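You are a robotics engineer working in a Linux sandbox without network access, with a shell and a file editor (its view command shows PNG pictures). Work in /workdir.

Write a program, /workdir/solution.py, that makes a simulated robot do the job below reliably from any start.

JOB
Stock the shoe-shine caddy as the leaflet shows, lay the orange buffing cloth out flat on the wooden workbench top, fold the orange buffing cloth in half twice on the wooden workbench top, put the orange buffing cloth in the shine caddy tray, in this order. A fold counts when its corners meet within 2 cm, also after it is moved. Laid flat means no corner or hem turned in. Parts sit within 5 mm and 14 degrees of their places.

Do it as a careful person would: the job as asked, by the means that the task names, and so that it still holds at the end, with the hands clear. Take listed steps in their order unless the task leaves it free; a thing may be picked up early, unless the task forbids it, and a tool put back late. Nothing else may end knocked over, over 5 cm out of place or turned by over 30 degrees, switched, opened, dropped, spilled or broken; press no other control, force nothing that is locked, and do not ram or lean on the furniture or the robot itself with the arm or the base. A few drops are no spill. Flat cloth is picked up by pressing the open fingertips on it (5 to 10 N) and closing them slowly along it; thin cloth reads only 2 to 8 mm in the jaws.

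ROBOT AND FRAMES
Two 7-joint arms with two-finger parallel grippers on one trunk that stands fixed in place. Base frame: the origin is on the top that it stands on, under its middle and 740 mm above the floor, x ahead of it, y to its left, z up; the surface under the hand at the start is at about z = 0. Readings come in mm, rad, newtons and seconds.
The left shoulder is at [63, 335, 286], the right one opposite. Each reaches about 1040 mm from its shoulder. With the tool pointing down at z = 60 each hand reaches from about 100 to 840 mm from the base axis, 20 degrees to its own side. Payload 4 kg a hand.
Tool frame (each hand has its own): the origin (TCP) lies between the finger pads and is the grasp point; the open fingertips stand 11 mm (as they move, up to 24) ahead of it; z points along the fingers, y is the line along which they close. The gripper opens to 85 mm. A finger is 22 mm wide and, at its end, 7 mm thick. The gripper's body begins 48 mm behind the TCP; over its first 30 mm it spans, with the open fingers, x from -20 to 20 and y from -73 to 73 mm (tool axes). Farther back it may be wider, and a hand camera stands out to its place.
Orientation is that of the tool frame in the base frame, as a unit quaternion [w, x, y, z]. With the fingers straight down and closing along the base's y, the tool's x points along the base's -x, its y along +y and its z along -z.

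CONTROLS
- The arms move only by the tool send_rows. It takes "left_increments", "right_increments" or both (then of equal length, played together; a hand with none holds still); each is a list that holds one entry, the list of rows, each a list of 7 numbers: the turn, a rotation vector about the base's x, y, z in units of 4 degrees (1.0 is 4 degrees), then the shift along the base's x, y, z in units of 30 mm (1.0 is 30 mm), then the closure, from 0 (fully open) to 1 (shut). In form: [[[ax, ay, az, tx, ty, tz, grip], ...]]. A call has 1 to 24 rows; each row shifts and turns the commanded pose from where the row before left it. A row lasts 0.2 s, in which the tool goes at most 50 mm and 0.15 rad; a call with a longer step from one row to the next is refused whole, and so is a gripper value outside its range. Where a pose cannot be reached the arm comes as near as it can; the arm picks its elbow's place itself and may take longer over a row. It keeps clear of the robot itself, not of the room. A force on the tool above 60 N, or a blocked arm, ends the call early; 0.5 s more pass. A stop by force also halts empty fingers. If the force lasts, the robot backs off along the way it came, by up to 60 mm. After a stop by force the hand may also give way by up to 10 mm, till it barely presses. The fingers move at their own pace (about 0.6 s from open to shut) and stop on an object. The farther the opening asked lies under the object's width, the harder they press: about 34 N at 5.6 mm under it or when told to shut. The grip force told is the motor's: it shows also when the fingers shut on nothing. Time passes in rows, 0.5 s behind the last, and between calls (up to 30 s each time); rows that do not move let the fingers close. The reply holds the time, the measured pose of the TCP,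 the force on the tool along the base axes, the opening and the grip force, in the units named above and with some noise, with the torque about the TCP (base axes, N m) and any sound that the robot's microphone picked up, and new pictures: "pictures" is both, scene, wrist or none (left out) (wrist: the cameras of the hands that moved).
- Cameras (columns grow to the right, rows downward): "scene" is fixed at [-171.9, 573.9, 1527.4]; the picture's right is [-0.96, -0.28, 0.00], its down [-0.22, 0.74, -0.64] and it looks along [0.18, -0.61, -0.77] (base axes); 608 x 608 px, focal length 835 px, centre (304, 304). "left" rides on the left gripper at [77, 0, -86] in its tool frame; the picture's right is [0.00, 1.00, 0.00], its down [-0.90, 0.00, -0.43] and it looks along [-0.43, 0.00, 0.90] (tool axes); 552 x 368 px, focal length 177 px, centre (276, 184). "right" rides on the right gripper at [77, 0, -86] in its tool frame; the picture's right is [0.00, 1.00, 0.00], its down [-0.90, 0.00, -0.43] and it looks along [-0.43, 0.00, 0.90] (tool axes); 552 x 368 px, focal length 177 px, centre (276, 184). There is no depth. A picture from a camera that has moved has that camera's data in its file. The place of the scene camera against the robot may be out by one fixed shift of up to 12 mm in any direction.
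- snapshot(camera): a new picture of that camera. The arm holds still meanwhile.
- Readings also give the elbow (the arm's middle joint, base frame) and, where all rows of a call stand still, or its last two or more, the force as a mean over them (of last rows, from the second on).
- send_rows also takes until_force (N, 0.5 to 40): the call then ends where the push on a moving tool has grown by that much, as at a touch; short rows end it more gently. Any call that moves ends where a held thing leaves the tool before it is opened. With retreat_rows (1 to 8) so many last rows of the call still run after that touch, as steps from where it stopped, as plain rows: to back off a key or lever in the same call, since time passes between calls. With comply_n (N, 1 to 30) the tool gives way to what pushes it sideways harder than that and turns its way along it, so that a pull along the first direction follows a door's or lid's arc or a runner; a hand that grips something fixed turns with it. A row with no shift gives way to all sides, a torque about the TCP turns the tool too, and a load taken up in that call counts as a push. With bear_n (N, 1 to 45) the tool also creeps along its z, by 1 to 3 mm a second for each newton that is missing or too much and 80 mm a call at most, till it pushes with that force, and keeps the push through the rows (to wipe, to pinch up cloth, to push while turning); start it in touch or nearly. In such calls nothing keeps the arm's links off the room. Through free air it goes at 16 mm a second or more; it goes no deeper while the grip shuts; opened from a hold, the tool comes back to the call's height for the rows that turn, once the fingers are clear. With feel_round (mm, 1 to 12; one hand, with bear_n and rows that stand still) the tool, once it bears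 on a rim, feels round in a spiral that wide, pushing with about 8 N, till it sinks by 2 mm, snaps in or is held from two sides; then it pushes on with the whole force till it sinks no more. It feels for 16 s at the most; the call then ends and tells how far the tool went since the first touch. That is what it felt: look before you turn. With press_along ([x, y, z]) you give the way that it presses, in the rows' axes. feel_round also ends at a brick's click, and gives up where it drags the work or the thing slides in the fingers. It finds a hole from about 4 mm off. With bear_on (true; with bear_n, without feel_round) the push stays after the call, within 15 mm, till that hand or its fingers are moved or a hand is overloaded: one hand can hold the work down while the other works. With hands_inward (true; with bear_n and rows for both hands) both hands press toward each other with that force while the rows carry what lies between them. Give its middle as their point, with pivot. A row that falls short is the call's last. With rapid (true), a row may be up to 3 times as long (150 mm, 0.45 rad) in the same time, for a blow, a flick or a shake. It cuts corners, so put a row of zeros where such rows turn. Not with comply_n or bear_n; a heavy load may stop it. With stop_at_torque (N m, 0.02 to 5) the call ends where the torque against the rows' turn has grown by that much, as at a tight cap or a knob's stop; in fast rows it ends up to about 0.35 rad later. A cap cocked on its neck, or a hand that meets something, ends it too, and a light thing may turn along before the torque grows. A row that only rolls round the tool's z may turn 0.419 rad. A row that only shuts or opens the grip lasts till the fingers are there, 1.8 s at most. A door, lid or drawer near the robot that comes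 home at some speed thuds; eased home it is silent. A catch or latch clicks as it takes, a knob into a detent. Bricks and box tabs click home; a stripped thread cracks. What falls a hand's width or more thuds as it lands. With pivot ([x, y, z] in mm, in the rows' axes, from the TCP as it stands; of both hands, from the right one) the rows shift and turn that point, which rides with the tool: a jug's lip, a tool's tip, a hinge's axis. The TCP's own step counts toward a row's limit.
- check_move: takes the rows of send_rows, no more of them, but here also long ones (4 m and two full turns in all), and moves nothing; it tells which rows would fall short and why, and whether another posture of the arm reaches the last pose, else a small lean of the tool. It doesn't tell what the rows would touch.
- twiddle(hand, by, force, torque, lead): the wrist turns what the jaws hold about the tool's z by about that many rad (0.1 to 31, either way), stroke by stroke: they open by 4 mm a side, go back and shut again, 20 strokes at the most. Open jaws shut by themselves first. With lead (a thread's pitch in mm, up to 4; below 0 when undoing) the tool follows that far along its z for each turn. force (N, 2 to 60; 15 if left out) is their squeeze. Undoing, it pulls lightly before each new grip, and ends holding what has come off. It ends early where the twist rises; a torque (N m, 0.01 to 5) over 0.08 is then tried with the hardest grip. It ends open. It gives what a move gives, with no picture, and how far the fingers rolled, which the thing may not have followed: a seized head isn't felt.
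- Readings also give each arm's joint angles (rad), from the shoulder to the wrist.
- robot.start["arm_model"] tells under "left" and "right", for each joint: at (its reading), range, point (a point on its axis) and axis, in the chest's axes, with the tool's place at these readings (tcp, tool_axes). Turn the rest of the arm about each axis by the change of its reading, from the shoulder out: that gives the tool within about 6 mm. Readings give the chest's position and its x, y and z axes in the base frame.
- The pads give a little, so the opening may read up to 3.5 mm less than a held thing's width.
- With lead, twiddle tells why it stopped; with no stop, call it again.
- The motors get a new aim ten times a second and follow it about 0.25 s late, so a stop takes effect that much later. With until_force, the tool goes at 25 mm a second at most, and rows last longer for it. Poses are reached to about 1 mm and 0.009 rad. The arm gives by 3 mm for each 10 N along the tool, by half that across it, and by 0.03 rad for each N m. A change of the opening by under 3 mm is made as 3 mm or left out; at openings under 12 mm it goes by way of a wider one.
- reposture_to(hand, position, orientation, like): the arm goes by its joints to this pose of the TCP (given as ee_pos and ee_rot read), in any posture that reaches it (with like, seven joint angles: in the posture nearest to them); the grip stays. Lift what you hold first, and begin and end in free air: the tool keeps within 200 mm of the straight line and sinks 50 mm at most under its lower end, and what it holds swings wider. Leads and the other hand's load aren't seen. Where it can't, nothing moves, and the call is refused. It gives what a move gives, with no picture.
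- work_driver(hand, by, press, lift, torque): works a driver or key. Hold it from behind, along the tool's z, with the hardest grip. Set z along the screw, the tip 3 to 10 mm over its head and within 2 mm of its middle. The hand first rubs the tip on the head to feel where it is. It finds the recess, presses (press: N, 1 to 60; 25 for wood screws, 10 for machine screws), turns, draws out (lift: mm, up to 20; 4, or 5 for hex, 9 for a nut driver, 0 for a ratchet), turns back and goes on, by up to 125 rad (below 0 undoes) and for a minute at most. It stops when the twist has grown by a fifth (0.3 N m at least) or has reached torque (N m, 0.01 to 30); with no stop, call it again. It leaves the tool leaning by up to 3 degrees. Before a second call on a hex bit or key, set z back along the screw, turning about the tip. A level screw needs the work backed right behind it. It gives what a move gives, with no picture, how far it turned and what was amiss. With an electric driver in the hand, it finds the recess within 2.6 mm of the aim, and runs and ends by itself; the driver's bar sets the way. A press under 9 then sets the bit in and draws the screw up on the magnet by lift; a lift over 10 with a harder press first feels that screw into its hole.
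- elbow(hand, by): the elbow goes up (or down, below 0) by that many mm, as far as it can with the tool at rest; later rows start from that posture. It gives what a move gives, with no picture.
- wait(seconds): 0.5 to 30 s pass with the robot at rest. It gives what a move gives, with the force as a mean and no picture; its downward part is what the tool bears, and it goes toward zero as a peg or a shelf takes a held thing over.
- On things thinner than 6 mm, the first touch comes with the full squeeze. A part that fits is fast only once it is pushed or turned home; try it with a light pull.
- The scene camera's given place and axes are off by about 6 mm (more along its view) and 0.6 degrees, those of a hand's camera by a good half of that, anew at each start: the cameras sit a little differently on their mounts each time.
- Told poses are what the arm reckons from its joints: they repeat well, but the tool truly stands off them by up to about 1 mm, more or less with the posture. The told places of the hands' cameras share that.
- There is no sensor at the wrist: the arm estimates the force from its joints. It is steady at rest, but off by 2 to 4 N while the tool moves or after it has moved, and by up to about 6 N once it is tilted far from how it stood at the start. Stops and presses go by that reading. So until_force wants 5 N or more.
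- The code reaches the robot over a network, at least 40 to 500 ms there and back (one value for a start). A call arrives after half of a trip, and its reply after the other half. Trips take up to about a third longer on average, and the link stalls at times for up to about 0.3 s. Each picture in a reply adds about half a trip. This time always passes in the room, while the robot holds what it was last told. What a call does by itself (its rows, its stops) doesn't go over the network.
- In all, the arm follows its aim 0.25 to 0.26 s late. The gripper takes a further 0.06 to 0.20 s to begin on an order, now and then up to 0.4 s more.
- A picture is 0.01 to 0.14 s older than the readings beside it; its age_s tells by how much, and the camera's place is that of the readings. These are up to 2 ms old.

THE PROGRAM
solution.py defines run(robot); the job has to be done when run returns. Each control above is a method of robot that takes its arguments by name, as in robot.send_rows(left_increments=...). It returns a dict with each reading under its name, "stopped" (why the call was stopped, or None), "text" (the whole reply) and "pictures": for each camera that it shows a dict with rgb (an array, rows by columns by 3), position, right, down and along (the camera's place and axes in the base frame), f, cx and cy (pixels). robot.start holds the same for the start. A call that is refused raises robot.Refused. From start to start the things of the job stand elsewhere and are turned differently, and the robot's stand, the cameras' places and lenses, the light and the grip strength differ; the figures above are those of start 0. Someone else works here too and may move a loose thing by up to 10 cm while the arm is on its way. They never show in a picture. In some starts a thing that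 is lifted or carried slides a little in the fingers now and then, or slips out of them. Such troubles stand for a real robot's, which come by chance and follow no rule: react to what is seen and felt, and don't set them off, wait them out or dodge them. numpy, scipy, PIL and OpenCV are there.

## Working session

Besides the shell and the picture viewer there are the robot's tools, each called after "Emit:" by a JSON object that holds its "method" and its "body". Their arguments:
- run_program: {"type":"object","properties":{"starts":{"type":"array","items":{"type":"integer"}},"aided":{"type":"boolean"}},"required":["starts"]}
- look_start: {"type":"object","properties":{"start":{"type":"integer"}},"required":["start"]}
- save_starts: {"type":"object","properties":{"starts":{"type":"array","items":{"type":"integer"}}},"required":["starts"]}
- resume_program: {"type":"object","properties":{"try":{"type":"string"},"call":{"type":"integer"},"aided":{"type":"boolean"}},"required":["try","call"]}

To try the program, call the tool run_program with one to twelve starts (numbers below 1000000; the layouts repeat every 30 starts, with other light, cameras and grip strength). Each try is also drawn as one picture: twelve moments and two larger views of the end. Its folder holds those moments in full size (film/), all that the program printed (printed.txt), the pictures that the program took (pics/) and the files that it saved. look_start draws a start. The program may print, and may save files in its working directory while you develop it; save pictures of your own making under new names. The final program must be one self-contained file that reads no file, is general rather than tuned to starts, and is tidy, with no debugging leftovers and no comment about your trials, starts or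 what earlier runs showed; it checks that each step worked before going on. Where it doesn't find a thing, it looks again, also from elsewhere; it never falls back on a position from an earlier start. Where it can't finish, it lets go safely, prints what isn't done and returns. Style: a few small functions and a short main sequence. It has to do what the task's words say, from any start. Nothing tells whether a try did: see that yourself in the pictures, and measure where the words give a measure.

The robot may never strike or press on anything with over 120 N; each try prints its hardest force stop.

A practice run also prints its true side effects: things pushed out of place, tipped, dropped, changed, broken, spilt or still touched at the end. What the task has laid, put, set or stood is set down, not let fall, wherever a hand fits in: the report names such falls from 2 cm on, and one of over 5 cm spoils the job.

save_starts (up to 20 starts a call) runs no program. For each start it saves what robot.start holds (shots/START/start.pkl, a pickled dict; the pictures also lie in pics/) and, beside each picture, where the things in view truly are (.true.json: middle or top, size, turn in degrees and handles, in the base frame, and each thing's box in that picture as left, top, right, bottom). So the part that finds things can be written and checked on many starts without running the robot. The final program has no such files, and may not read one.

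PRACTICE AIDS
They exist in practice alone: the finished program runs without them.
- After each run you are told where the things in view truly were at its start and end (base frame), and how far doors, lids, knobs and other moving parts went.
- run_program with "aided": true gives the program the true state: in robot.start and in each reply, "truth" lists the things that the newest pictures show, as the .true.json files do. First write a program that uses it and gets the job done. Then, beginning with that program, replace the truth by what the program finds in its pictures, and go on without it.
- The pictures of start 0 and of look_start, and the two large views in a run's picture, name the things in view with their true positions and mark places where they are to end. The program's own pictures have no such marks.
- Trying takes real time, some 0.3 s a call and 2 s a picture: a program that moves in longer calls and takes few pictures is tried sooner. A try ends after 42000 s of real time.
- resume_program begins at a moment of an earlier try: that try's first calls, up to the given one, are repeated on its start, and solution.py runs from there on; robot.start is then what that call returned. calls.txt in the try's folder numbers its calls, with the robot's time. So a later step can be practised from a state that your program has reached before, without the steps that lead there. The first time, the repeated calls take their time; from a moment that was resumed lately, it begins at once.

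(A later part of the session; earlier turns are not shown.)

```bash
cd /workdir; cat dev/p5_cloth.py
```

```text
# ---------------------------------------------------------------- seeing the cloth

SHORT, LONG = 294.0, 315.0
CLOTH = (SHORT * LONG) ** 0.5
V = dict(depth=24, land=0, flipslant=2.36, bias=4, drag1=40, drag2=50, gap2=70, tray='corner', two=False)


def cloth_outline(view, bench):
    """The largest orange patch on the bench or in the tray, as evenly spaced points that run anticlockwise round it."""
    image = ((view.tones - bench.wood) @ np.float32([1, 0.6, 0, 0])) * view.free
    for z in (3, 24):
        orange = cv2.GaussianBlur(view.at(image, PLAN.points + UP * (z - 3)), (0, 0), 0.6) * bench.top
        mask = largest_patch(ndimage.binary_opening(orange > 0.3, iterations=6))
        if mask.sum() * PLAN.cell ** 2 < 0.05 * CLOTH ** 2:
            return None
        if not in_caddy(bench.caddy, PLAN.points[mask].mean(0)):
            break
    mask = largest_patch(ndimage.binary_opening(orange > (0.42 + z / 150) * np.median(orange[mask]), iterations=2))
    contour = max(cv2.findContours(mask.astype(np.uint8), cv2.RETR_EXTERNAL, cv2.CHAIN_APPROX_NONE)[0], key=len)
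    ring = PLAN.place(ndimage.gaussian_filter1d(contour[:, 0].astype(float), 1.0, axis=0, mode='wrap'))
    run = np.r_[0, np.cumsum(np.linalg.norm(np.roll(ring, -1, 0) - ring, axis=1))]
    even = np.arange(0, run[-1], 2.0)
    ring = np.stack([np.interp(even, run[:-1], ring[:, k], period=run[-1]) for k in range(3)], 1)
    return ring if area_of(ring) > 0 else ring[::-1]


def area_of(ring):
    return np.cross(ring, np.roll(ring, -1, 0))[:, 2].sum() / 2


def tips_of(ring):
    """The outline's points that stick out: the index of each, its inward bearing and its odds of being a corner."""
    def opening(near, far):
        ahead, behind = np.roll(ring, -far, 0) - np.roll(ring, -near, 0), np.roll(ring, far, 0) - np.roll(ring, near, 0)
        return np.arctan2(np.cross(ahead, behind)[:, 2], dot(ahead, behind)) % (2 * np.pi), ahead

    sharp, (wide, ahead) = opening(0, 12)[0], opening(4, 16)
    odds = 2.5 - 1.6 * np.maximum(sharp, 1.6) + 0.3 * np.exp(-((wide - np.pi / 2) / 0.4) ** 2)
    picks = np.flatnonzero((sharp == ndimage.minimum_filter1d(sharp, 21, mode='wrap')) & (sharp < max(2.6, sharp.min() + 0.1)))
    return [(k, bearing(ahead[k]) + wide[k] / 2, odds[k]) for k in picks]


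def hem_odds(ring, first, last):
    """The log odds that two tips are the corners of one hem: best if they are sharp and a long straight edge joins them."""
    edge = min((np.roll(ring, -i, 0)[:(j - i) % len(ring) + 1] for i, j in permutations((first[0], last[0]))), key=len)
    length, bent = np.linalg.norm(edge[-1] - edge[0]), np.ptp(edge @ np.cross(UP, unit(edge[-1] - edge[0])))
    return first[2] + last[2] + min(length, 290) / 80 - max(length - LONG - 3, 0) / 10 - 0.9 * np.log(bent + 3) - 9 * (length < 160)


def side_of(ring, a, b, reach):
    """The straight line, as a point and a direction, that the outline follows from near a to near b."""
    way = unit(b - a)
    share, off = (ring - a) @ way / np.linalg.norm(b - a), (ring - a) @ np.cross(UP, way)
    near = ring[(abs(off) < reach) & (abs(share - 0.5) < 0.42)]
    if len(near) < 15:
        return a, way
    return near.mean(0), np.linalg.svd(near - near.mean(0), full_matrices=False)[2][0]


class Sheet:
    """The cloth's outline, with the four-sided figure that fits it and how far the two differ."""

    def __init__(self, ring):
        corners = np.array([at_height(p, 3) for p in cv2.boxPoints(cv2.minAreaRect(ring[:, :2].astype(np.float32)))])
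        corners = corners if area_of(corners) > 0 else corners[::-1]
        for reach in (30, 14, 8):
            sides = [side_of(ring, corners[k - 1], corners[k], reach) for k in range(4)]
            corners = np.array([p + d * np.cross(q - p, e)[2] / (np.cross(d, e)[2] + 1e-9)
                                for (p, d), (q, e) in zip(sides, sides[1:] + sides[:1])])
        edges = np.roll(corners, -1, 0) - corners
        self.ring, self.corners, self.middle = ring, corners, ring.mean(0)
        self.share, self.sides = area_of(ring) / CLOTH ** 2, np.linalg.norm(edges, axis=1)
        self.blunt = np.linalg.norm(ring - corners[:, None], axis=-1).min(1)
        off = abs(np.cross(unit(edges), ring[:, None] - corners)[..., 2])
        self.ragged = np.array([off[off.argmin(1) == k, k].max(initial=0) for k in range(4)])
        self.lacking = min(np.tile([SHORT, LONG], 2) - self.sides, np.tile([LONG, SHORT], 2) - self.sides, key=np.linalg.norm)

    def is_whole(self, lacking, blunt):
        """Whether the outline is that of the whole cloth, with no side shorter and no corner blunter than that."""
        return self.lacking.max() < lacking and self.lacking.min() > -25 and max(*self.blunt, *self.ragged) < blunt

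    def side(self, k):
        return self.corners[[k, (k + 1) % 4]]

    def edge(self, way):
        """The two ends of the side that faces that way."""
        return self.side(((self.corners + np.roll(self.corners, -1, 0)) @ way).argmax())


def find_cloth(hands, bench, guess, height=440):
    """Looks down on the cloth from over its middle."""
    left, right = hands
    stand_by(left)
    others = [bench.middle + bench.caddy.axes @ [u, v, 0] for u, v in ((0, 0), (0, -200), (300, -200))]
    for _ in range(6):
        out = unit((guess - right.shoulder) * [1, 1, 0])
        swing(right, *right.eased(at_height(guess - 60 * out, height), pointing(bearing(-out)), bench.solids + [left.at_rest()])[:2])
        ring = cloth_outline(right.look(), bench)
        if ring is not None and np.linalg.norm((ring.mean(0) - guess)[:2]) < 70:
            return Sheet(ring)
        if ring is None and not others:
            break
        guess = others.pop(0) if ring is None else ring.mean(0)
    raise Unfinished('the cloth is not to be seen')


# ---------------------------------------------------------------- carrying the cloth

class Pinch:
    """A place to pinch: the point, the bearing of the ridge into the cloth and the opening to start from.

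    Slant is the angle between the ridge and the cloth's trail when it is laid; leeway lists other turns that will do.
    """

    def __init__(self, edge, inward, inset, gap, slant=np.pi / 2, leeway=()):
        self.point = at_height(edge, 1) + inset * heading(inward)
        self.inward, self.gap, self.slant, self.turns = inward, gap, slant, np.r_[0, leeway]


class Carry:
    """A way to move the cloth: each hand's poses, from over its pinch, through the pinch, along its track."""

    def __init__(self, merit, *holds):
        self.merit, self.gap = merit, holds[0][1].gap
        self.poses = {hand: (pos, rot) for hand, _, pos, rot in holds}
        self.lane, self.slack, self.pressed = None, 0, False

    def at(self, k, up=0.0):
        return {hand: (pos[k] + UP * up, rot[k]) for hand, (pos, rot) in self.poses.items()}

    def rest(self, first):
        return [self.at(k) for k in range(first, len(next(iter(self.poses.values()))[0]))]

    def widen(self, by, first):
        (a, _), (b, _) = self.poses.values()
        step = unit((a - b)[first:] * [1, 1, 0]) * by / 2
        a[first:] += step
        b[first:] -= step


def pinch_poses(hand, pinch, yaws, solids):
    """For each yaw, the best pose in which the fingertips stand on the cloth, and its merit."""
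    pitches = np.array([0, 0.2, -0.2, 0.4, -0.4, 0.6, -0.6])
    rot = pointing(yaws[:, None], pitches)
    pos = pinch.point - tip_ahead(pinch.gap) * rot[..., 2] + times(11 * abs(np.sin(pitches)) + 1, UP)
    room = np.min([hand.room(pos + UP * up, rot, pinch.gap, solids) for up in (0, 80)], axis=0)
    merit = np.where(room > 6, np.minimum(room, 25) - 50 * abs(pitches), -np.inf)
    best = np.arange(len(yaws)), merit.argmax(1)
    return pos[best], rot[best], merit[best]


def holds_for(hand, pinch, track, solids, other=None):
    """A hand's best ways to pinch and then to follow a track (points, turns of the cloth there).

    Other is the pinch and the track of the other hand, to which this one leaves room.
    """
    turns = np.tile(pinch.turns, 2)
    yaws = pinch.inward + turns + np.repeat([0, np.pi], len(pinch.turns))
    beside = [Solid(other[0].point + UP * 230, [60, 0, 170])] if other else []
    pos, rot, merit = pinch_poses(hand, pinch, yaws, solids + beside)
    kept = merit > -np.inf
    yaws, pos, rot, merit = yaws[kept], pos[kept], rot[kept], (merit - 25 * abs(turns))[kept]
    if not kept.any():
        return pos, rot, merit
    points, others = (np.r_[[at_height(job[0].point, HOVER)], job[1][0]] for job in ((pinch, track), other or (pinch, track)))
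    beside = [Solid(others[:, None, None] + UP * 230, [60, 0, 170])] if other else []
    way = hand.eased(points, pointing(yaws[:, None] + np.r_[0, track[1]]), solids + beside, tip_ahead(0), 20)
    pos, rot, room = np.insert(way[0], 1, pos, axis=1), np.insert(way[1], 1, rot, axis=1), way[2].min(1)
    unwinds = abs(np.diff(hand.posture(pos, rot)[1][..., 6])).max(1) > np.pi
    leaning = np.arccos(-rot[..., 2, 2].clip(-1, 1))
    merit = np.where((room > 5) & ~unwinds, merit + np.minimum(room, 25) - 20 * (leaning.mean(1) + leaning[:, -1]), -np.inf)
    best = [k for k in np.argsort(-merit)[:4] if merit[k] > -np.inf]
    return pos[best], rot[best], merit[best]


def carries_for(hands, pinches, tracks, solids):
    """The ways in which one hand for each pinch can take it along its track."""
    jobs, found, gap = list(zip(pinches, tracks)), [], pinches[0].gap
    if len(jobs) == 1:
        return [Carry(merit, (hand, pinches[0], pos, rot)) for hand in hands for pos, rot, merit in zip(
            *holds_for(hand, *jobs[0], solids + [other.at_rest() for other in hands if other is not hand]))]
    for first, second in (hands, hands[::-1]):
        if unit(first.shoulder - second.shoulder) @ unit(tracks[0][0][-1] - tracks[1][0][-1]) < -0.3:
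            continue
        a = holds_for(first, *jobs[0], solids, jobs[1])
        b = holds_for(second, *jobs[1], solids, jobs[0]) if len(a[2]) else a
        if len(b[2]):
            room = apart(first.balls(a[0][:, None], a[1][:, None], gap), second.balls(b[0], b[1], gap)).min(-1)
            merit = a[2][:, None] + b[2] + 0.6 * np.minimum(room, 70)
            i, j = np.unravel_index(np.where(room > 15, merit, -np.inf).argmax(), merit.shape)
            if room[i, j] > 15:
                found.append(Carry(merit[i, j], (first, pinches[0], a[0][i], a[1][i]), (second, pinches[1], b[0][j], b[1][j])))
    return found


def touches_for(hands, pinches, solids):
    return carries_for(hands, pinches, [(pinch.point[None] + 60 * UP, [0]) for pinch in pinches], solids)


def lanes_on(bench, ahead, turns, shifts=(0, -50, 50)):
    """Places to lay cloth, as (merit, frame): it is drawn in along the frame's x and its held edge ends at the origin."""
    return [(-abs(by) / 5, Frame(*(bench.middle + ahead * heading(yaw) + by * bench.caddy.axes[:, 1])[:2], yaw))
            for yaw in bench.caddy.yaw + np.radians(turns) for by in shifts]


def trailing(hang, drag, drop=12):
    """The way, in a lane's frame, that lays hanging cloth out flat. Its hem touches down at a glancing angle."""
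    path = [[-hang - 90, 0, hang + 14], [-0.95 * hang - 15, 0, 0.92 * hang - 6], [-0.5 * hang - 15, 0, 0.45 * hang], [-25, 0, 28]]
    return np.r_[np.subtract(path, [drag, 0, 0]), [[0, 0, drop]]]


def tracks_to(lane, pinches, laying, span):
    """How the pinches, the left one first, lift the cloth and lay it in the lane; and how far it swings."""
    laying, left, right = lane.world(laying), pinches[0].point, pinches[-1].point
    middle, over, high = at_height((left + right) / 2, 0), at_height(laying[0], 0), UP * (laying[0, 2] + 10)
    centres = np.r_[[middle + 40 * UP, middle + high, (middle + over) / 2 + high], laying]
    shares, tracks = np.interp(np.arange(len(centres)), [1, 3], [0, 1]), []
    widths = np.interp(np.arange(len(centres)), [0, 2], [np.linalg.norm(left - right), span])
    swung = wrapped(lane.yaw + np.pi / 2 - bearing(left - right)) if len(pinches) == 2 else 0
    for side, pinch in zip((1, -1), pinches):
        turned = swung + wrapped(lane.yaw + np.pi + side * pinch.slant - pinch.inward - swung)
        across = heading(lane.yaw + np.pi / 2 + (shares - 1) * swung)
        tracks.append((centres + side * times(widths / 2, across), shares * turned))
    return tracks, swung


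def carries_to(lanes, hands, pinches, laying, bench, narrower=0):
    """The ways to lay the cloth in these lanes. Of two pinches, the first ends on the left."""
    found, span = [], np.linalg.norm(pinches[0].point - pinches[-1].point) - narrower
    for merit, lane in lanes:
        tracks, swung = tracks_to(lane, pinches, laying, span)
        for carry in carries_for(hands, pinches, tracks, bench.solids) if abs(swung) < 2.2 else []:
            carry.merit, carry.lane = carry.merit + merit - 8 * abs(tracks[0][1][-1]), lane
            found.append(carry)
    return found


def get_ready(hands, carries):
    """Takes the hands over the pinches of the best carry that the arms can follow, and returns it."""
    for carry in sorted(carries, key=lambda carry: -carry.merit)[:4]:
        if all(swing(hand, *carry.at(0)[hand]) if hand in carry.poses else stand_by(hand) for hand in hands[::-1]) and can_move(*carry.rest(1)):
            return carry
        stand_by(hands[0])
    return None


def holds_cloth(hand):
    return hand.opening == 0 and 0.6 < hand.gap < 25


def press_on(carry, force=8):
    """Sets the fingertips on the cloth. Returns whether they got there."""
    for hand in carry.poses:
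        hand.opening = carry.gap
    return move(carry.at(1, up=80), carry.at(1, up=25), carry.at(1, up=10), carry.at(1, up=4)) and grip(list(carry.poses), carry.gap, rows=4, bear_n=force)


def pinch_up(carry):
    """Presses the open fingertips on the cloth, shuts them and lifts a little."""
    if press_on(carry):
        grip(list(carry.poses), 0, int(carry.gap / 6), bear_n=8)
        move(carry.at(1, up=15), step=10)


def tauten(carry, slack):
    """Draws the hands apart till the cloth between them is straight, and widens the rest of the carry to match."""
    a, b = carry.poses
    way, before = unit((a.pos - b.pos) * [1, 1, 0]), a.force - b.force
    move({a: (a.pos + way * slack / 2, a.rot), b: (b.pos - way * slack / 2, b.rot)}, step=2.5, until_force=7)
    pull = max(0.0, (before - a.force + b.force) @ way / 2)
    carry.widen((a.pos - b.pos - carry.at(5)[a][0] + carry.at(5)[b][0]) @ way - 0.6 * pull, 5)


def lay_down(carry):
    """Pinches the cloth, lifts it, lets it come to rest, lays it and lets go. Returns whether it stayed in hand."""
    hands = list(carry.poses)
    pinch_up(carry)
    note('carry', carry)
    done = all(holds_cloth(hand) for hand in hands) and move(*carry.rest(2)[:4], step=28)
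    for hand in hands * done:
        hand.raise_elbow()
    if done and carry.slack:
        tauten(carry, carry.slack)
    done = done and move(*[carry.at(5)] * 6)
    note('hang', carry)
    done = done and move(*carry.rest(6), step=16)
    if not done and any(holds_cloth(hand) and hand.pos[2] > 70 for hand in hands):
        move(*carry.rest(2)[-2:], step=24)
    note('laid', carry)
    if done and carry.pressed:
        move(carry.at(-1, up=-6)) and grip(hands, 0, rows=4, bear_n=6) and grip(hands, 52, rows=8, bear_n=6)
    grip(hands, max(hands[0].opening, 40), 3)
    shift(hands, UP * 36, step=12)
    note('open', carry)
    return done


# ---------------------------------------------------------------- spreading, folding and putting away

def spreads(hands, bench, sheet, held, flip):
    """The ways to hang the cloth up by two likely corners, other than those last held, and lay it out, perhaps flipped."""
    def worth(pair):
        again = sum(np.linalg.norm((ring[tip[0]] - point)[:2]) < 60 for tip in pair for point in held)
        return 100 * (hem_odds(ring, *pair) - 0.3 * again ** 2)

    ring, found = sheet.ring, []
    for pair in sorted(combinations(tips_of(ring), 2), key=worth, reverse=True)[:4]:
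        if worth(pair) < -170 or found and worth(pair) + 150 < max(carry.merit for carry in found):
            break
        depth = V['depth'] if sheet.share > 0.75 else 26
        pinches = [Pinch(ring[k], inward, depth, 44, V['flipslant'] if flip else np.pi / 4, (-0.5, 0.5)) for k, inward, _ in pair]
        across = pinches[0].point - pinches[1].point
        if (np.cross(across, heading(pair[0][1]) + heading(pair[1][1]))[2] > 0) == flip:
            pinches.reverse()
        span = np.linalg.norm(across)
        laying = trailing(280, 0, 22 if flip else 14)
        land = 0 if flip or sheet.share < 0.6 else V['land']
        if land == 1:
            laying = np.r_[laying[:-1], [[10, 0, 30], [0, 0, 10]]]
        for carry in carries_to(lanes_on(bench, 130, (90, -90)), hands, pinches, laying, bench, max(span - 238, 0)):
            carry.merit, carry.slack, carry.pressed = carry.merit + worth(pair), 300 - min(span, 238), land == 2
            carry.info = dict(flip=flip, land=land, depth=depth, odds=round(worth(pair) / 100, 1), slant=pinches[0].slant)
            if land == 1:
                carry.widen(-12, -1)
            found.append(carry)
    return found


def drags(hands, bench, sheet, held):
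    """The ways to lift a heap by a likely corner, best the one that trailed farthest, and to trail it out."""
    def worth(tip):
        return 100 * tip[2] + min((np.linalg.norm(ring[tip[0]] - point) for point in held), default=0) / 2

    ring, found = sheet.ring, []
    path = np.array([[-380, 0, 390], [-330, 0, 350], [-200, 0, 200], [-30, 0, 30], [0, 0, 14]])
    for tip in sorted(tips_of(ring), key=worth, reverse=True)[:4]:
        pinch = Pinch(ring[tip[0]], tip[1], 28, 44, 0, (-0.8, 0.8))
        pinch.point[2] += 18 * in_caddy(bench.caddy, pinch.point)
        for carry in carries_to(lanes_on(bench, 160, (90, -90)), hands, [pinch], path, bench):
            carry.merit += worth(tip)
            found.append(carry)
    return found


def wipe(hands, bench, sheet, k):
    """Pins the cloth near a corner with one fingertip and wipes the corner out flat with the other."""
    corner, flap = sheet.corners[k], np.clip(sheet.blunt[k], 24, 34)
    edge = sheet.ring[np.linalg.norm(sheet.ring - corner, axis=1).argmin()]
    inward = unit(sheet.middle - corner)
    inward = unit(edge - corner) if (edge - corner) @ inward > 10 else inward
    gap = min(2 * flap + 24, 82)
    carry = get_ready(hands, touches_for(hands, [Pinch(edge + (flap + 24 - gap / 2) * inward, bearing(inward) + np.pi / 2, 0, gap)], bench.solids))
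    if carry:
        (hand, (pos, rot)), = carry.at(1).items()
        gaps = np.linspace(0, gap, 15)
        way = [(pos + inward * (gap - now) / 2 + (tip_ahead(gap) - tip_ahead(now)) * rot[:, 2], rot) for now in gaps]
        carry.gap, carry.poses[hand][0][1] = 0, way[0][0]
        note('wipe', corner, inward, hand, 0)
        if press_on(carry, 6):
            note('wipe', corner, inward, hand, 1)
            send({hand: [(pos + hand.pos - way[0][0], rot) for pos, rot in way[1:]]}, {hand: gaps[1:]}, bear_n=6)
        shift([hand], UP * 30, step=10)
        note('wipe', corner, inward, hand, 2)
    rise(hands, bench.solids)


def tug(hands, bench, a, b):
    """Presses the shut fingertips on the two ends of a hem and strokes outward, which draws its pleats out."""
    along = unit(b - a)
    for inset in (18, 55, 95):
        spots = [Pinch(corner + inset * np.cross(UP, along), bearing(way), 24, 0, leeway=np.array([1, -1, 2]) * np.pi / 4)
                 for corner, way in ((a, along), (b, -along))]
        carry = get_ready(hands, touches_for(hands, spots, bench.solids))
        if carry:
            break
    if carry and press_on(carry, 6):
        move({hand: (hand.pos - 16 * heading(spot.inward), hand.rot) for hand, spot in zip(carry.poses, spots)}, step=3, bear_n=5)
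        shift(hands, UP * 30, step=8)
    rise(hands, bench.solids)


def smooth(hands, bench, sheet, held):
    """Wipes out the corners and tugs the hems of a cloth that lies nearly flat."""
    for first in (True, False):
        rough = [k for k in range(4) if sheet.blunt[k] > 10 or first and max(sheet.lacking[[k - 1, k]]) > 15 and any(
            np.linalg.norm(sheet.corners[k] - point) < 70 for point in held)]
        if rough and sheet.is_whole(70, 45) and (first or sheet.share > before + 0.01):
            before = sheet.share
            for k in rough:
                wipe(hands, bench, sheet, k)
            sheet = find_cloth(hands, bench, sheet.middle)
            note('flat', sheet, 'w')
        else:
            break
    for _ in range(3):
        if sheet.is_whole(8, 12) or not sheet.is_whole(35, 14):
            break
        k, before = sheet.lacking.argmax(), sheet.lacking.sum()
        tug(hands, bench, *sheet.side(k))
        sheet = find_cloth(hands, bench, sheet.middle)
        note('flat', sheet, 't')
        if sheet.lacking.sum() > before - 4:
            break
    return sheet


def flatten(hands, bench, sheet):
    """Spreads and smooths the cloth till its outline is that of the whole square."""
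    held, flip = [], False
    for _ in range(30):
        if sheet.is_whole(10, 12):
            return sheet
        flip = not flip and sheet.is_whole(50, 35)
        carry = (sheet.share > 0.28 and get_ready(hands, spreads(hands, bench, sheet, held, flip))
                 or get_ready(hands, drags(hands, bench, sheet, held)))
        if not carry:
            raise Unfinished('no edge of the cloth is within reach')
        done = lay_down(carry)
        held = [pos for pos, _ in carry.at(-1 if done else 1).values()]
        rise(hands, bench.solids)
        sheet = find_cloth(hands, bench, carry.lane.world([-CLOTH / 2, 0, 0]) if done else sheet.middle)
        note('flat', sheet, ('d', 'F' if flip else 's')[len(held) - 1] if done else 'x')
        sheet = smooth(hands, bench, sheet, held)
    raise Unfinished('the cloth does not lie flat')


def carried(hands, bench, carries):
    """Makes the best of these carries. Returns its lane, or None if the cloth did not get there."""
    carry = get_ready(hands, carries)
    done = carry and lay_down(carry)
    rise(hands, bench.solids)
    return carry.lane if done else None


def first_folds(hands, bench, sheet):
    """The ways to lift the flat cloth by the ends of its middle line and lay it doubled."""
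    found = []
    for merit, lane in lanes_on(bench, 75, (90, -90)):
        (ahead_right, ahead_left), (back_left, back_right) = sheet.edge(lane.axes[:, 0]), sheet.edge(-lane.axes[:, 0])
        back = (back_left + back_right - ahead_left - ahead_right) / 2
        left, right = (np.mean(ends, axis=0) + V['bias'] * unit(back) for ends in ((ahead_left, back_left), (ahead_right, back_right)))
        pinches = [Pinch(left, bearing(right - left), 14, 36), Pinch(right, bearing(left - right), 14, 36)]
        found += carries_to([(merit, lane)], hands, pinches, trailing(np.linalg.norm(back) / 2 - 14, V['drag1']), bench)
    return found


def second_folds(hands, bench, sheet, to_crease):
    """The ways to raise a ridge through both layers across the middle of the strip, lift it and lay it."""
    crease, hems = sheet.edge(to_crease), sheet.edge(-to_crease)
    along = (crease[1] - crease[0] + hems[0] - hems[1]) / 2
    crease, hems, gap = crease.mean(0), hems.mean(0), V['gap2']
    lanes, laying = lanes_on(bench, 100, (0, 180)), trailing(np.linalg.norm(along) / 2 - gap / 2 + 6, V['drag2'])
    if V['two']:
        found = [c for o in (1, -1) for c in carries_to(lanes_on(bench, 75, (0, 180, 90, -90)), hands, [Pinch(crease, bearing(hems - crease), 15, gap), Pinch(hems, bearing(crease - hems), 22, gap)][::o], laying, bench)]
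        if found: return found
    return [carry for side in (1, -1) for carry in carries_to(
        lanes, hands, [Pinch(0.42 * crease + 0.58 * hems, bearing(along) + side * np.pi / 2, 0, gap)], laying, bench)]


def stowings(hands, bench, sheet, to_corners, to_crease):
    """The ways to take the folded cloth by its stack of corners and draw it over the rim into the tray."""
    corner, tray = sheet.corners[(sheet.corners @ to_corners).argmax()], bench.caddy.world([0, 36, 0])
    pinch, ahead, turns, hang = Pinch(corner, bearing(sheet.middle - corner), 32, 66, 0), 85, (45, -45, 135, -135), 185
    if V['tray'] == 'crease':
        a, b = sorted(sheet.edge(to_crease), key=lambda end: -end @ to_corners)
        pinch, ahead, turns, hang = Pinch(0.56 * a + 0.44 * b, bearing(sheet.middle - (a + b) / 2), 20, 76, 0), 62, (0, 90, -90, 180), 130
    lanes = [(0, Frame(*(tray + ahead * heading(yaw))[:2], yaw)) for yaw in bench.caddy.yaw + np.radians(turns)]
    path = np.array([[-hang - 25, 0, hang + 55], [-hang + 10, 0, hang + 2], [-0.45 * hang, 0, 0.45 * hang + 18], [-22, 0, 50], [0, 0, 32]])
    return carries_to(lanes, hands, [pinch], path, bench)
```

```bash
cd /workdir; cat dev/x_cloth.py dev/x_note.py dev/x_spy.py; cat dev/mk.sh dev/mkc.sh dev/mks.sh
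```

```text
def vary():
    c = lambda *a: a[CTX['rng'].integers(len(a))]
    V.update(depth=c(18, 25), land=c(0, 1, 2), flipslant=c(2.36, 1.57), bias=c(0, 4), gap2=c(56, 72), two=c(False, True), tray=c('corner', 'corner', 'crease'))
def run(robot):
    spy = Spy(robot); hands = [Hand(spy, s) for s in ('left', 'right')]
    try:
        bench = survey(hands); T = spy.T; CTX.update(hands=hands, bench=bench, rng=np.random.default_rng(abs(int(T['caddy leaflet']['centre'][0] + 7 * T['caddy leaflet']['centre'][1]))))
        bench.furnish(bench.leaflet, [Part(k, np.array(T[TRUE[k.name]]['centre']) - UP * k.length / 2, UP) for k in KINDS if TRUE[k.name] in T] + [Part(k, bench.caddy.world(k.well), UP) for k in KINDS])
        slide_leaflet(hands, bench, Frame(*bench.caddy.world([170, 345, 0])[:2], bench.caddy.yaw), 50)
        sheet = find_cloth(hands, bench, bench.middle - 220 * bench.caddy.axes[:, 1]); note('flat', sheet, 'h')
        while True:
            STAGE[0] = 'flat'; sheet = flatten(hands, bench, sheet)
            STAGE[0] = 'f1'; first = carried(hands, bench, first_folds(hands, bench, sheet))
            sheet = find_cloth(hands, bench, first.world([-70, 0, 0]) if first else bench.middle, 330)
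            if not first: continue
            note('f1', sheet, first)
            STAGE[0] = 'f2'; second = carried(hands, bench, second_folds(hands, bench, sheet, first.axes[:, 0]))
            sheet = find_cloth(hands, bench, second.world([-60, 0, 0]) if second else bench.middle, 310)
            if not second: continue
            note('f2', sheet, second); way = -unit(first.axes[:, 0] + second.axes[:, 0]); K = true_cloth()[1]
            if spread_of(K) > 60: continue
            way = unit(at_height(K.mean(0) - sheet.middle, 0)); peek('p2', K.mean(0), way)
            STAGE[0] = 'f3'; third = carried(hands, bench, stowings(hands, bench, sheet, way, second.axes[:, 0]))
            sheet = find_cloth(hands, bench, bench.caddy.world([0, 36, 0]) if third else sheet.middle, 330)
            if third: note('f3', sheet, bench.caddy)
    except Exception:
        import traceback; log(traceback.format_exc()[-300:])
    dump()

NPIC = [0]; STAGE = ['flat']; CTX = {}
def spread_of(K): return round(max(np.linalg.norm(a - b) for a, b in combinations(K, 2)))
def true_cloth(): c = SPY[0].T['orange buffing cloth']; return c, np.array(c['own_corners'], float)
def keep(v): return (v.picture, v.pos, v.rot, v.gap)
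def peek(tag, point, outward, z=55):
    hands, bench = CTX['hands'], CTX['bench']; r = hands[1]; r.opening = OPEN
    pos, rot, room = r.eased(at_height(point - 5 * outward, z), pointing(bearing(-outward), 0.5), bench.solids)
    if room > 5 and travel(r, (pos, rot), bench.solids):
        v = r.look(); DATA.append(dict(tag=tag, t=SPY[0].t, K=true_cloth()[1], views=[keep(v)]))
    rise([r], bench.solids)
def note(tag, x, *more):
    spy = SPY[0]
    if tag in ('parts', 'close', 'near', 'held', 'down', 'felt', 'plan'): return note_stock(tag, x, *more)
    if tag == 'leaflet':
        t = spy.T['caddy leaflet']; f = lambda F: (*r0(F.origin[:2]), r0(np.degrees(wrapped(F.yaw))))
        return log(tag, round(spy.t), 'seen', f(x), 'expected', f(more[0]), 'true', r0(t['centre'][:2]), t['yaw'])
    if tag == 'wipe':
        inward, h, n = more; v = h.look() if n else None; c, K = true_cloth(); j = np.linalg.norm(K - x, axis=1).argmin(); q = K[j] - at_height(x, 0)
        DATA.append(dict(tag='wipe%d' % n, t=spy.t, K=K, corner=x, inward=inward, views=[keep(v)] if n else [])); CTX.setdefault('w', []).append(r0([q @ inward, q @ np.cross(UP, inward), q[2]]))
        if n == 2: log('  wipe', h.side[0], j, *CTX.pop('w'), 'gap', h.gap)
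        return
    if isinstance(x, Carry):
        hs = list(x.poses); r = CTX['hands'][1]; see = tag != 'open' and (STAGE[0] != 'flat' or tag != 'carry' and CTX.get('share', 0) > 0.7); v = r.look() if see else None; c, K = true_cloth(); tips = np.array([h.pos + tip_ahead(h.gap) * h.rot[:, 2] for h in hs])
        DATA.append(dict(tag=tag, stage=STAGE[0], t=spy.t, K=K, open=c['lies_open'], tips=tips, gaps=[h.gap for h in hs], lane=[*x.lane.origin[:2], x.lane.yaw], V=dict(V), info=getattr(x, 'info', None), views=[keep(v)] if see else []))
        if tag == 'carry': log(f'  carry t{spy.t:.0f}', ''.join(h.side[0] for h in hs), 'lane', r0(CTX['bench'].caddy.local(x.lane.origin)[:2]), r0(np.degrees(wrapped(x.lane.yaw - CTX['bench'].caddy.yaw))), 'm', round(x.merit), *getattr(x, 'info', {}).values(), 'gaps', [h.gap for h in hs])
        return
    c, K = true_cloth(); NPIC[0] += 1; pic = spy.last['pictures']['right']; r = CTX['hands'][1]; W = View(pic, r.pos, r.rot, r.gap, r.mount)
    DATA.append(dict(tag=tag, t=spy.t, K=K, ring=x.ring, open=c['lies_open'], top=c['top_z'], how=more[0] if tag == 'flat' else tag, V=dict(V), views=[keep(W)]))
    CTX['share'] = x.share; ctr = x.middle; n = 260; k = 1.9 if x.share > 0.35 or tag == 'flat' else 1.1
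    I, J = np.meshgrid(np.arange(n), np.arange(n)); X = np.stack([(I - n / 2) * k, (n / 2 - J) * k, I * 0 + 20 * (tag == 'f3')], -1) @ CTX['bench'].caddy.axes.T + ctr
    im = sample(pic['rgb'], W.project(X))[:, :, ::-1].copy()
    for q in (K - ctr) @ CTX['bench'].caddy.axes: cv2.circle(im, (int(round(n / 2 + q[0] / k)), int(round(n / 2 - q[1] / k))), 2, (255, 0, 0), -1)
    cv2.putText(im, f'{NPIC[0]}{more[0] if tag == "flat" else tag} ' + (f'{c["lies_open"]}' if tag in ('flat', 'f1') else f'{spread_of(K)}'), (4, 252), 0, .7, (255, 255, 255), 2); cv2.imwrite(f'top_{NPIC[0]:02d}{tag}.png', im)
    t = f'{NPIC[0]} {more[0] if tag == "flat" else tag} t{spy.t:.0f} share {x.share:.2f} ' + (f'sides {r0(x.sides)} blunt {r0(x.blunt)} rag {x.ragged.max():.0f} ' if x.share > 0.8 or tag != 'flat' else '') + f'| open {c["lies_open"]} top {c["top_z"]:.0f}'
    if tag == 'flat': log(t, r0(np.linalg.norm(K - np.roll(K, -1, 0), axis=1)), r0(K[:, 2]) if x.share > 0.8 else '')
    else: L = more[0].local(K); log(t, r0(L), 'spread', spread_of(K) if tag != 'f1' else sorted(round(np.linalg.norm(a - b)) for a, b in combinations(K, 2))[:2])
    vary()
def dump():
    if 'bench' in CTX: b = CTX['bench']; pickle.dump((DATA, CTX['hands'][1].mount, b.wood, [*b.caddy.origin[:2], b.caddy.yaw]), open('data.pkl', 'wb'))


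# ---- dev only: truth bookkeeping, logging
import pickle, sys
LOG = open('log.txt', 'w', buffering=1); CALLS = open('moves.txt', 'w', buffering=1); SPY = []; DATA = []; LIMIT = [1300]
def log(*a): print(*a, file=LOG); print('#', *a, file=CALLS)
def r0(x): return np.round(np.asarray(x, float)).astype(int).tolist()
def r1(x): return np.round(np.asarray(x, float), 1).tolist()
class Spy:
    def __init__(s, robot):
        s.r = robot; s.start = robot.start; s.Refused = robot.Refused; s.T = {}; s.t = 0; s.n = 0; s.note(robot.start); SPY.append(s)
    def note(s, rep):
        for t in rep.get('truth') or []: s.T[t['name']] = t
        s.t = rep.get('time_s', s.t); s.last = rep
        for l in rep['text'].split('\n'):
            if l and not l.startswith(('time_s', 'left_', 'right_', 'chest', 'taken', 'left joints', 'right joints', 'stops so far', 'hardest press')) and 'changed by as much' not in l and 'every row' not in l:
                log('  !', s.t, l.replace('out of reach, approached as far as the arm can', 'short')[:170])
        return rep
    def __getattr__(s, name):
        def call(**k):
            try: rep = s.note(getattr(s.r, name)(**k))
            except s.Refused as e: log('  ! refused', name, str(e)[:150]); raise
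            if s.t > LIMIT[0]: LIMIT[0] = 1e9; raise Unfinished('dev time limit')
            s.n += 1; f = sys._getframe(1); who = []
            while f and len(who) < 2:
                if f.f_code.co_name not in ('send', 'move', 'grip', 'shift', '<listcomp>', '<genexpr>'): who.append(f.f_code.co_name)
                f = f.f_back
            hs = [h for h in ('left', 'right') if (h + '_increments' in k or k.get('hand') == h) and h + '_ee_pos' in rep]
            print(s.n, s.t, '<'.join(who), name[:4], {a: b for a, b in k.items() if np.isscalar(b) and a != 'hand'} or '', 'STOP' if rep.get('stopped') else '',
                  *[f"{h[0]}{r1(rep[h + '_ee_pos'])} F{r0(rep[h + '_contact_force'])} g{rep[h + '_finger_gap']} q{r1(rep[h + '_joint angles'])}" for h in hs], file=CALLS)
            return rep
        return call
TRUE = dict(zip([k.name for k in KINDS], ('black polish tin', 'tan polish tin', 'leather cream bottle', 'polish dauber')))
def part_error(p):
    if p is None: return None
    t = SPY[0].T.get(TRUE[p.kind.name]); c = p.at(p.kind.length / 2); tilt = round(float(np.degrees(arccos(p.axis[2]))))
    return (p.kind.name[:3], r1(c - t['centre']), tilt, t['tilt']) if t else (p.kind.name[:3], r0(c), tilt)
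def note_stock(tag, *a):
    spy = SPY[0]
    if tag in ('parts', 'close', 'near', 'held'):
        log(tag, round(spy.t), *[part_error(p) for p in a[0]], r1(np.multiply(a[2:], 100)) or '')
        DATA.append(dict(tag=tag, t=spy.t, parts=[p and (p.kind.name, p.foot, p.axis) for p in a[0]], T=dict(spy.T), views=[(v.picture, v.pos, v.rot, v.gap) for v in a[1]]))
    elif tag == 'plan': log(' plan', round(spy.t), r0(np.degrees(a[0][:2])), a[0][2], 'take z', r1(a[1][1][:, 2]), 'give z', r1(a[2][1][:, 2]), 'y', r1(a[2][1][:, 1]), 'high', r0(a[3][0][0][2]))
    else: log(' ', tag, round(spy.t), r1(a[0]))
#!/bin/bash
cd /workdir/dev; F=""; for f in "$@"; do F="$F $f.py"; done; cat $F > ../solution.py; python3 -m py_compile ../solution.py; date
cd /workdir/dev; ./mk.sh p0_head p1_view p2_arm p3_find p4_stock p4b_leaflet p5_cloth x_spy x_note x_cloth
#!/bin/bash
cd /workdir/dev; ./mk.sh p0_head p1_view p2_arm p3_find p4_stock x_spy x_stock
```

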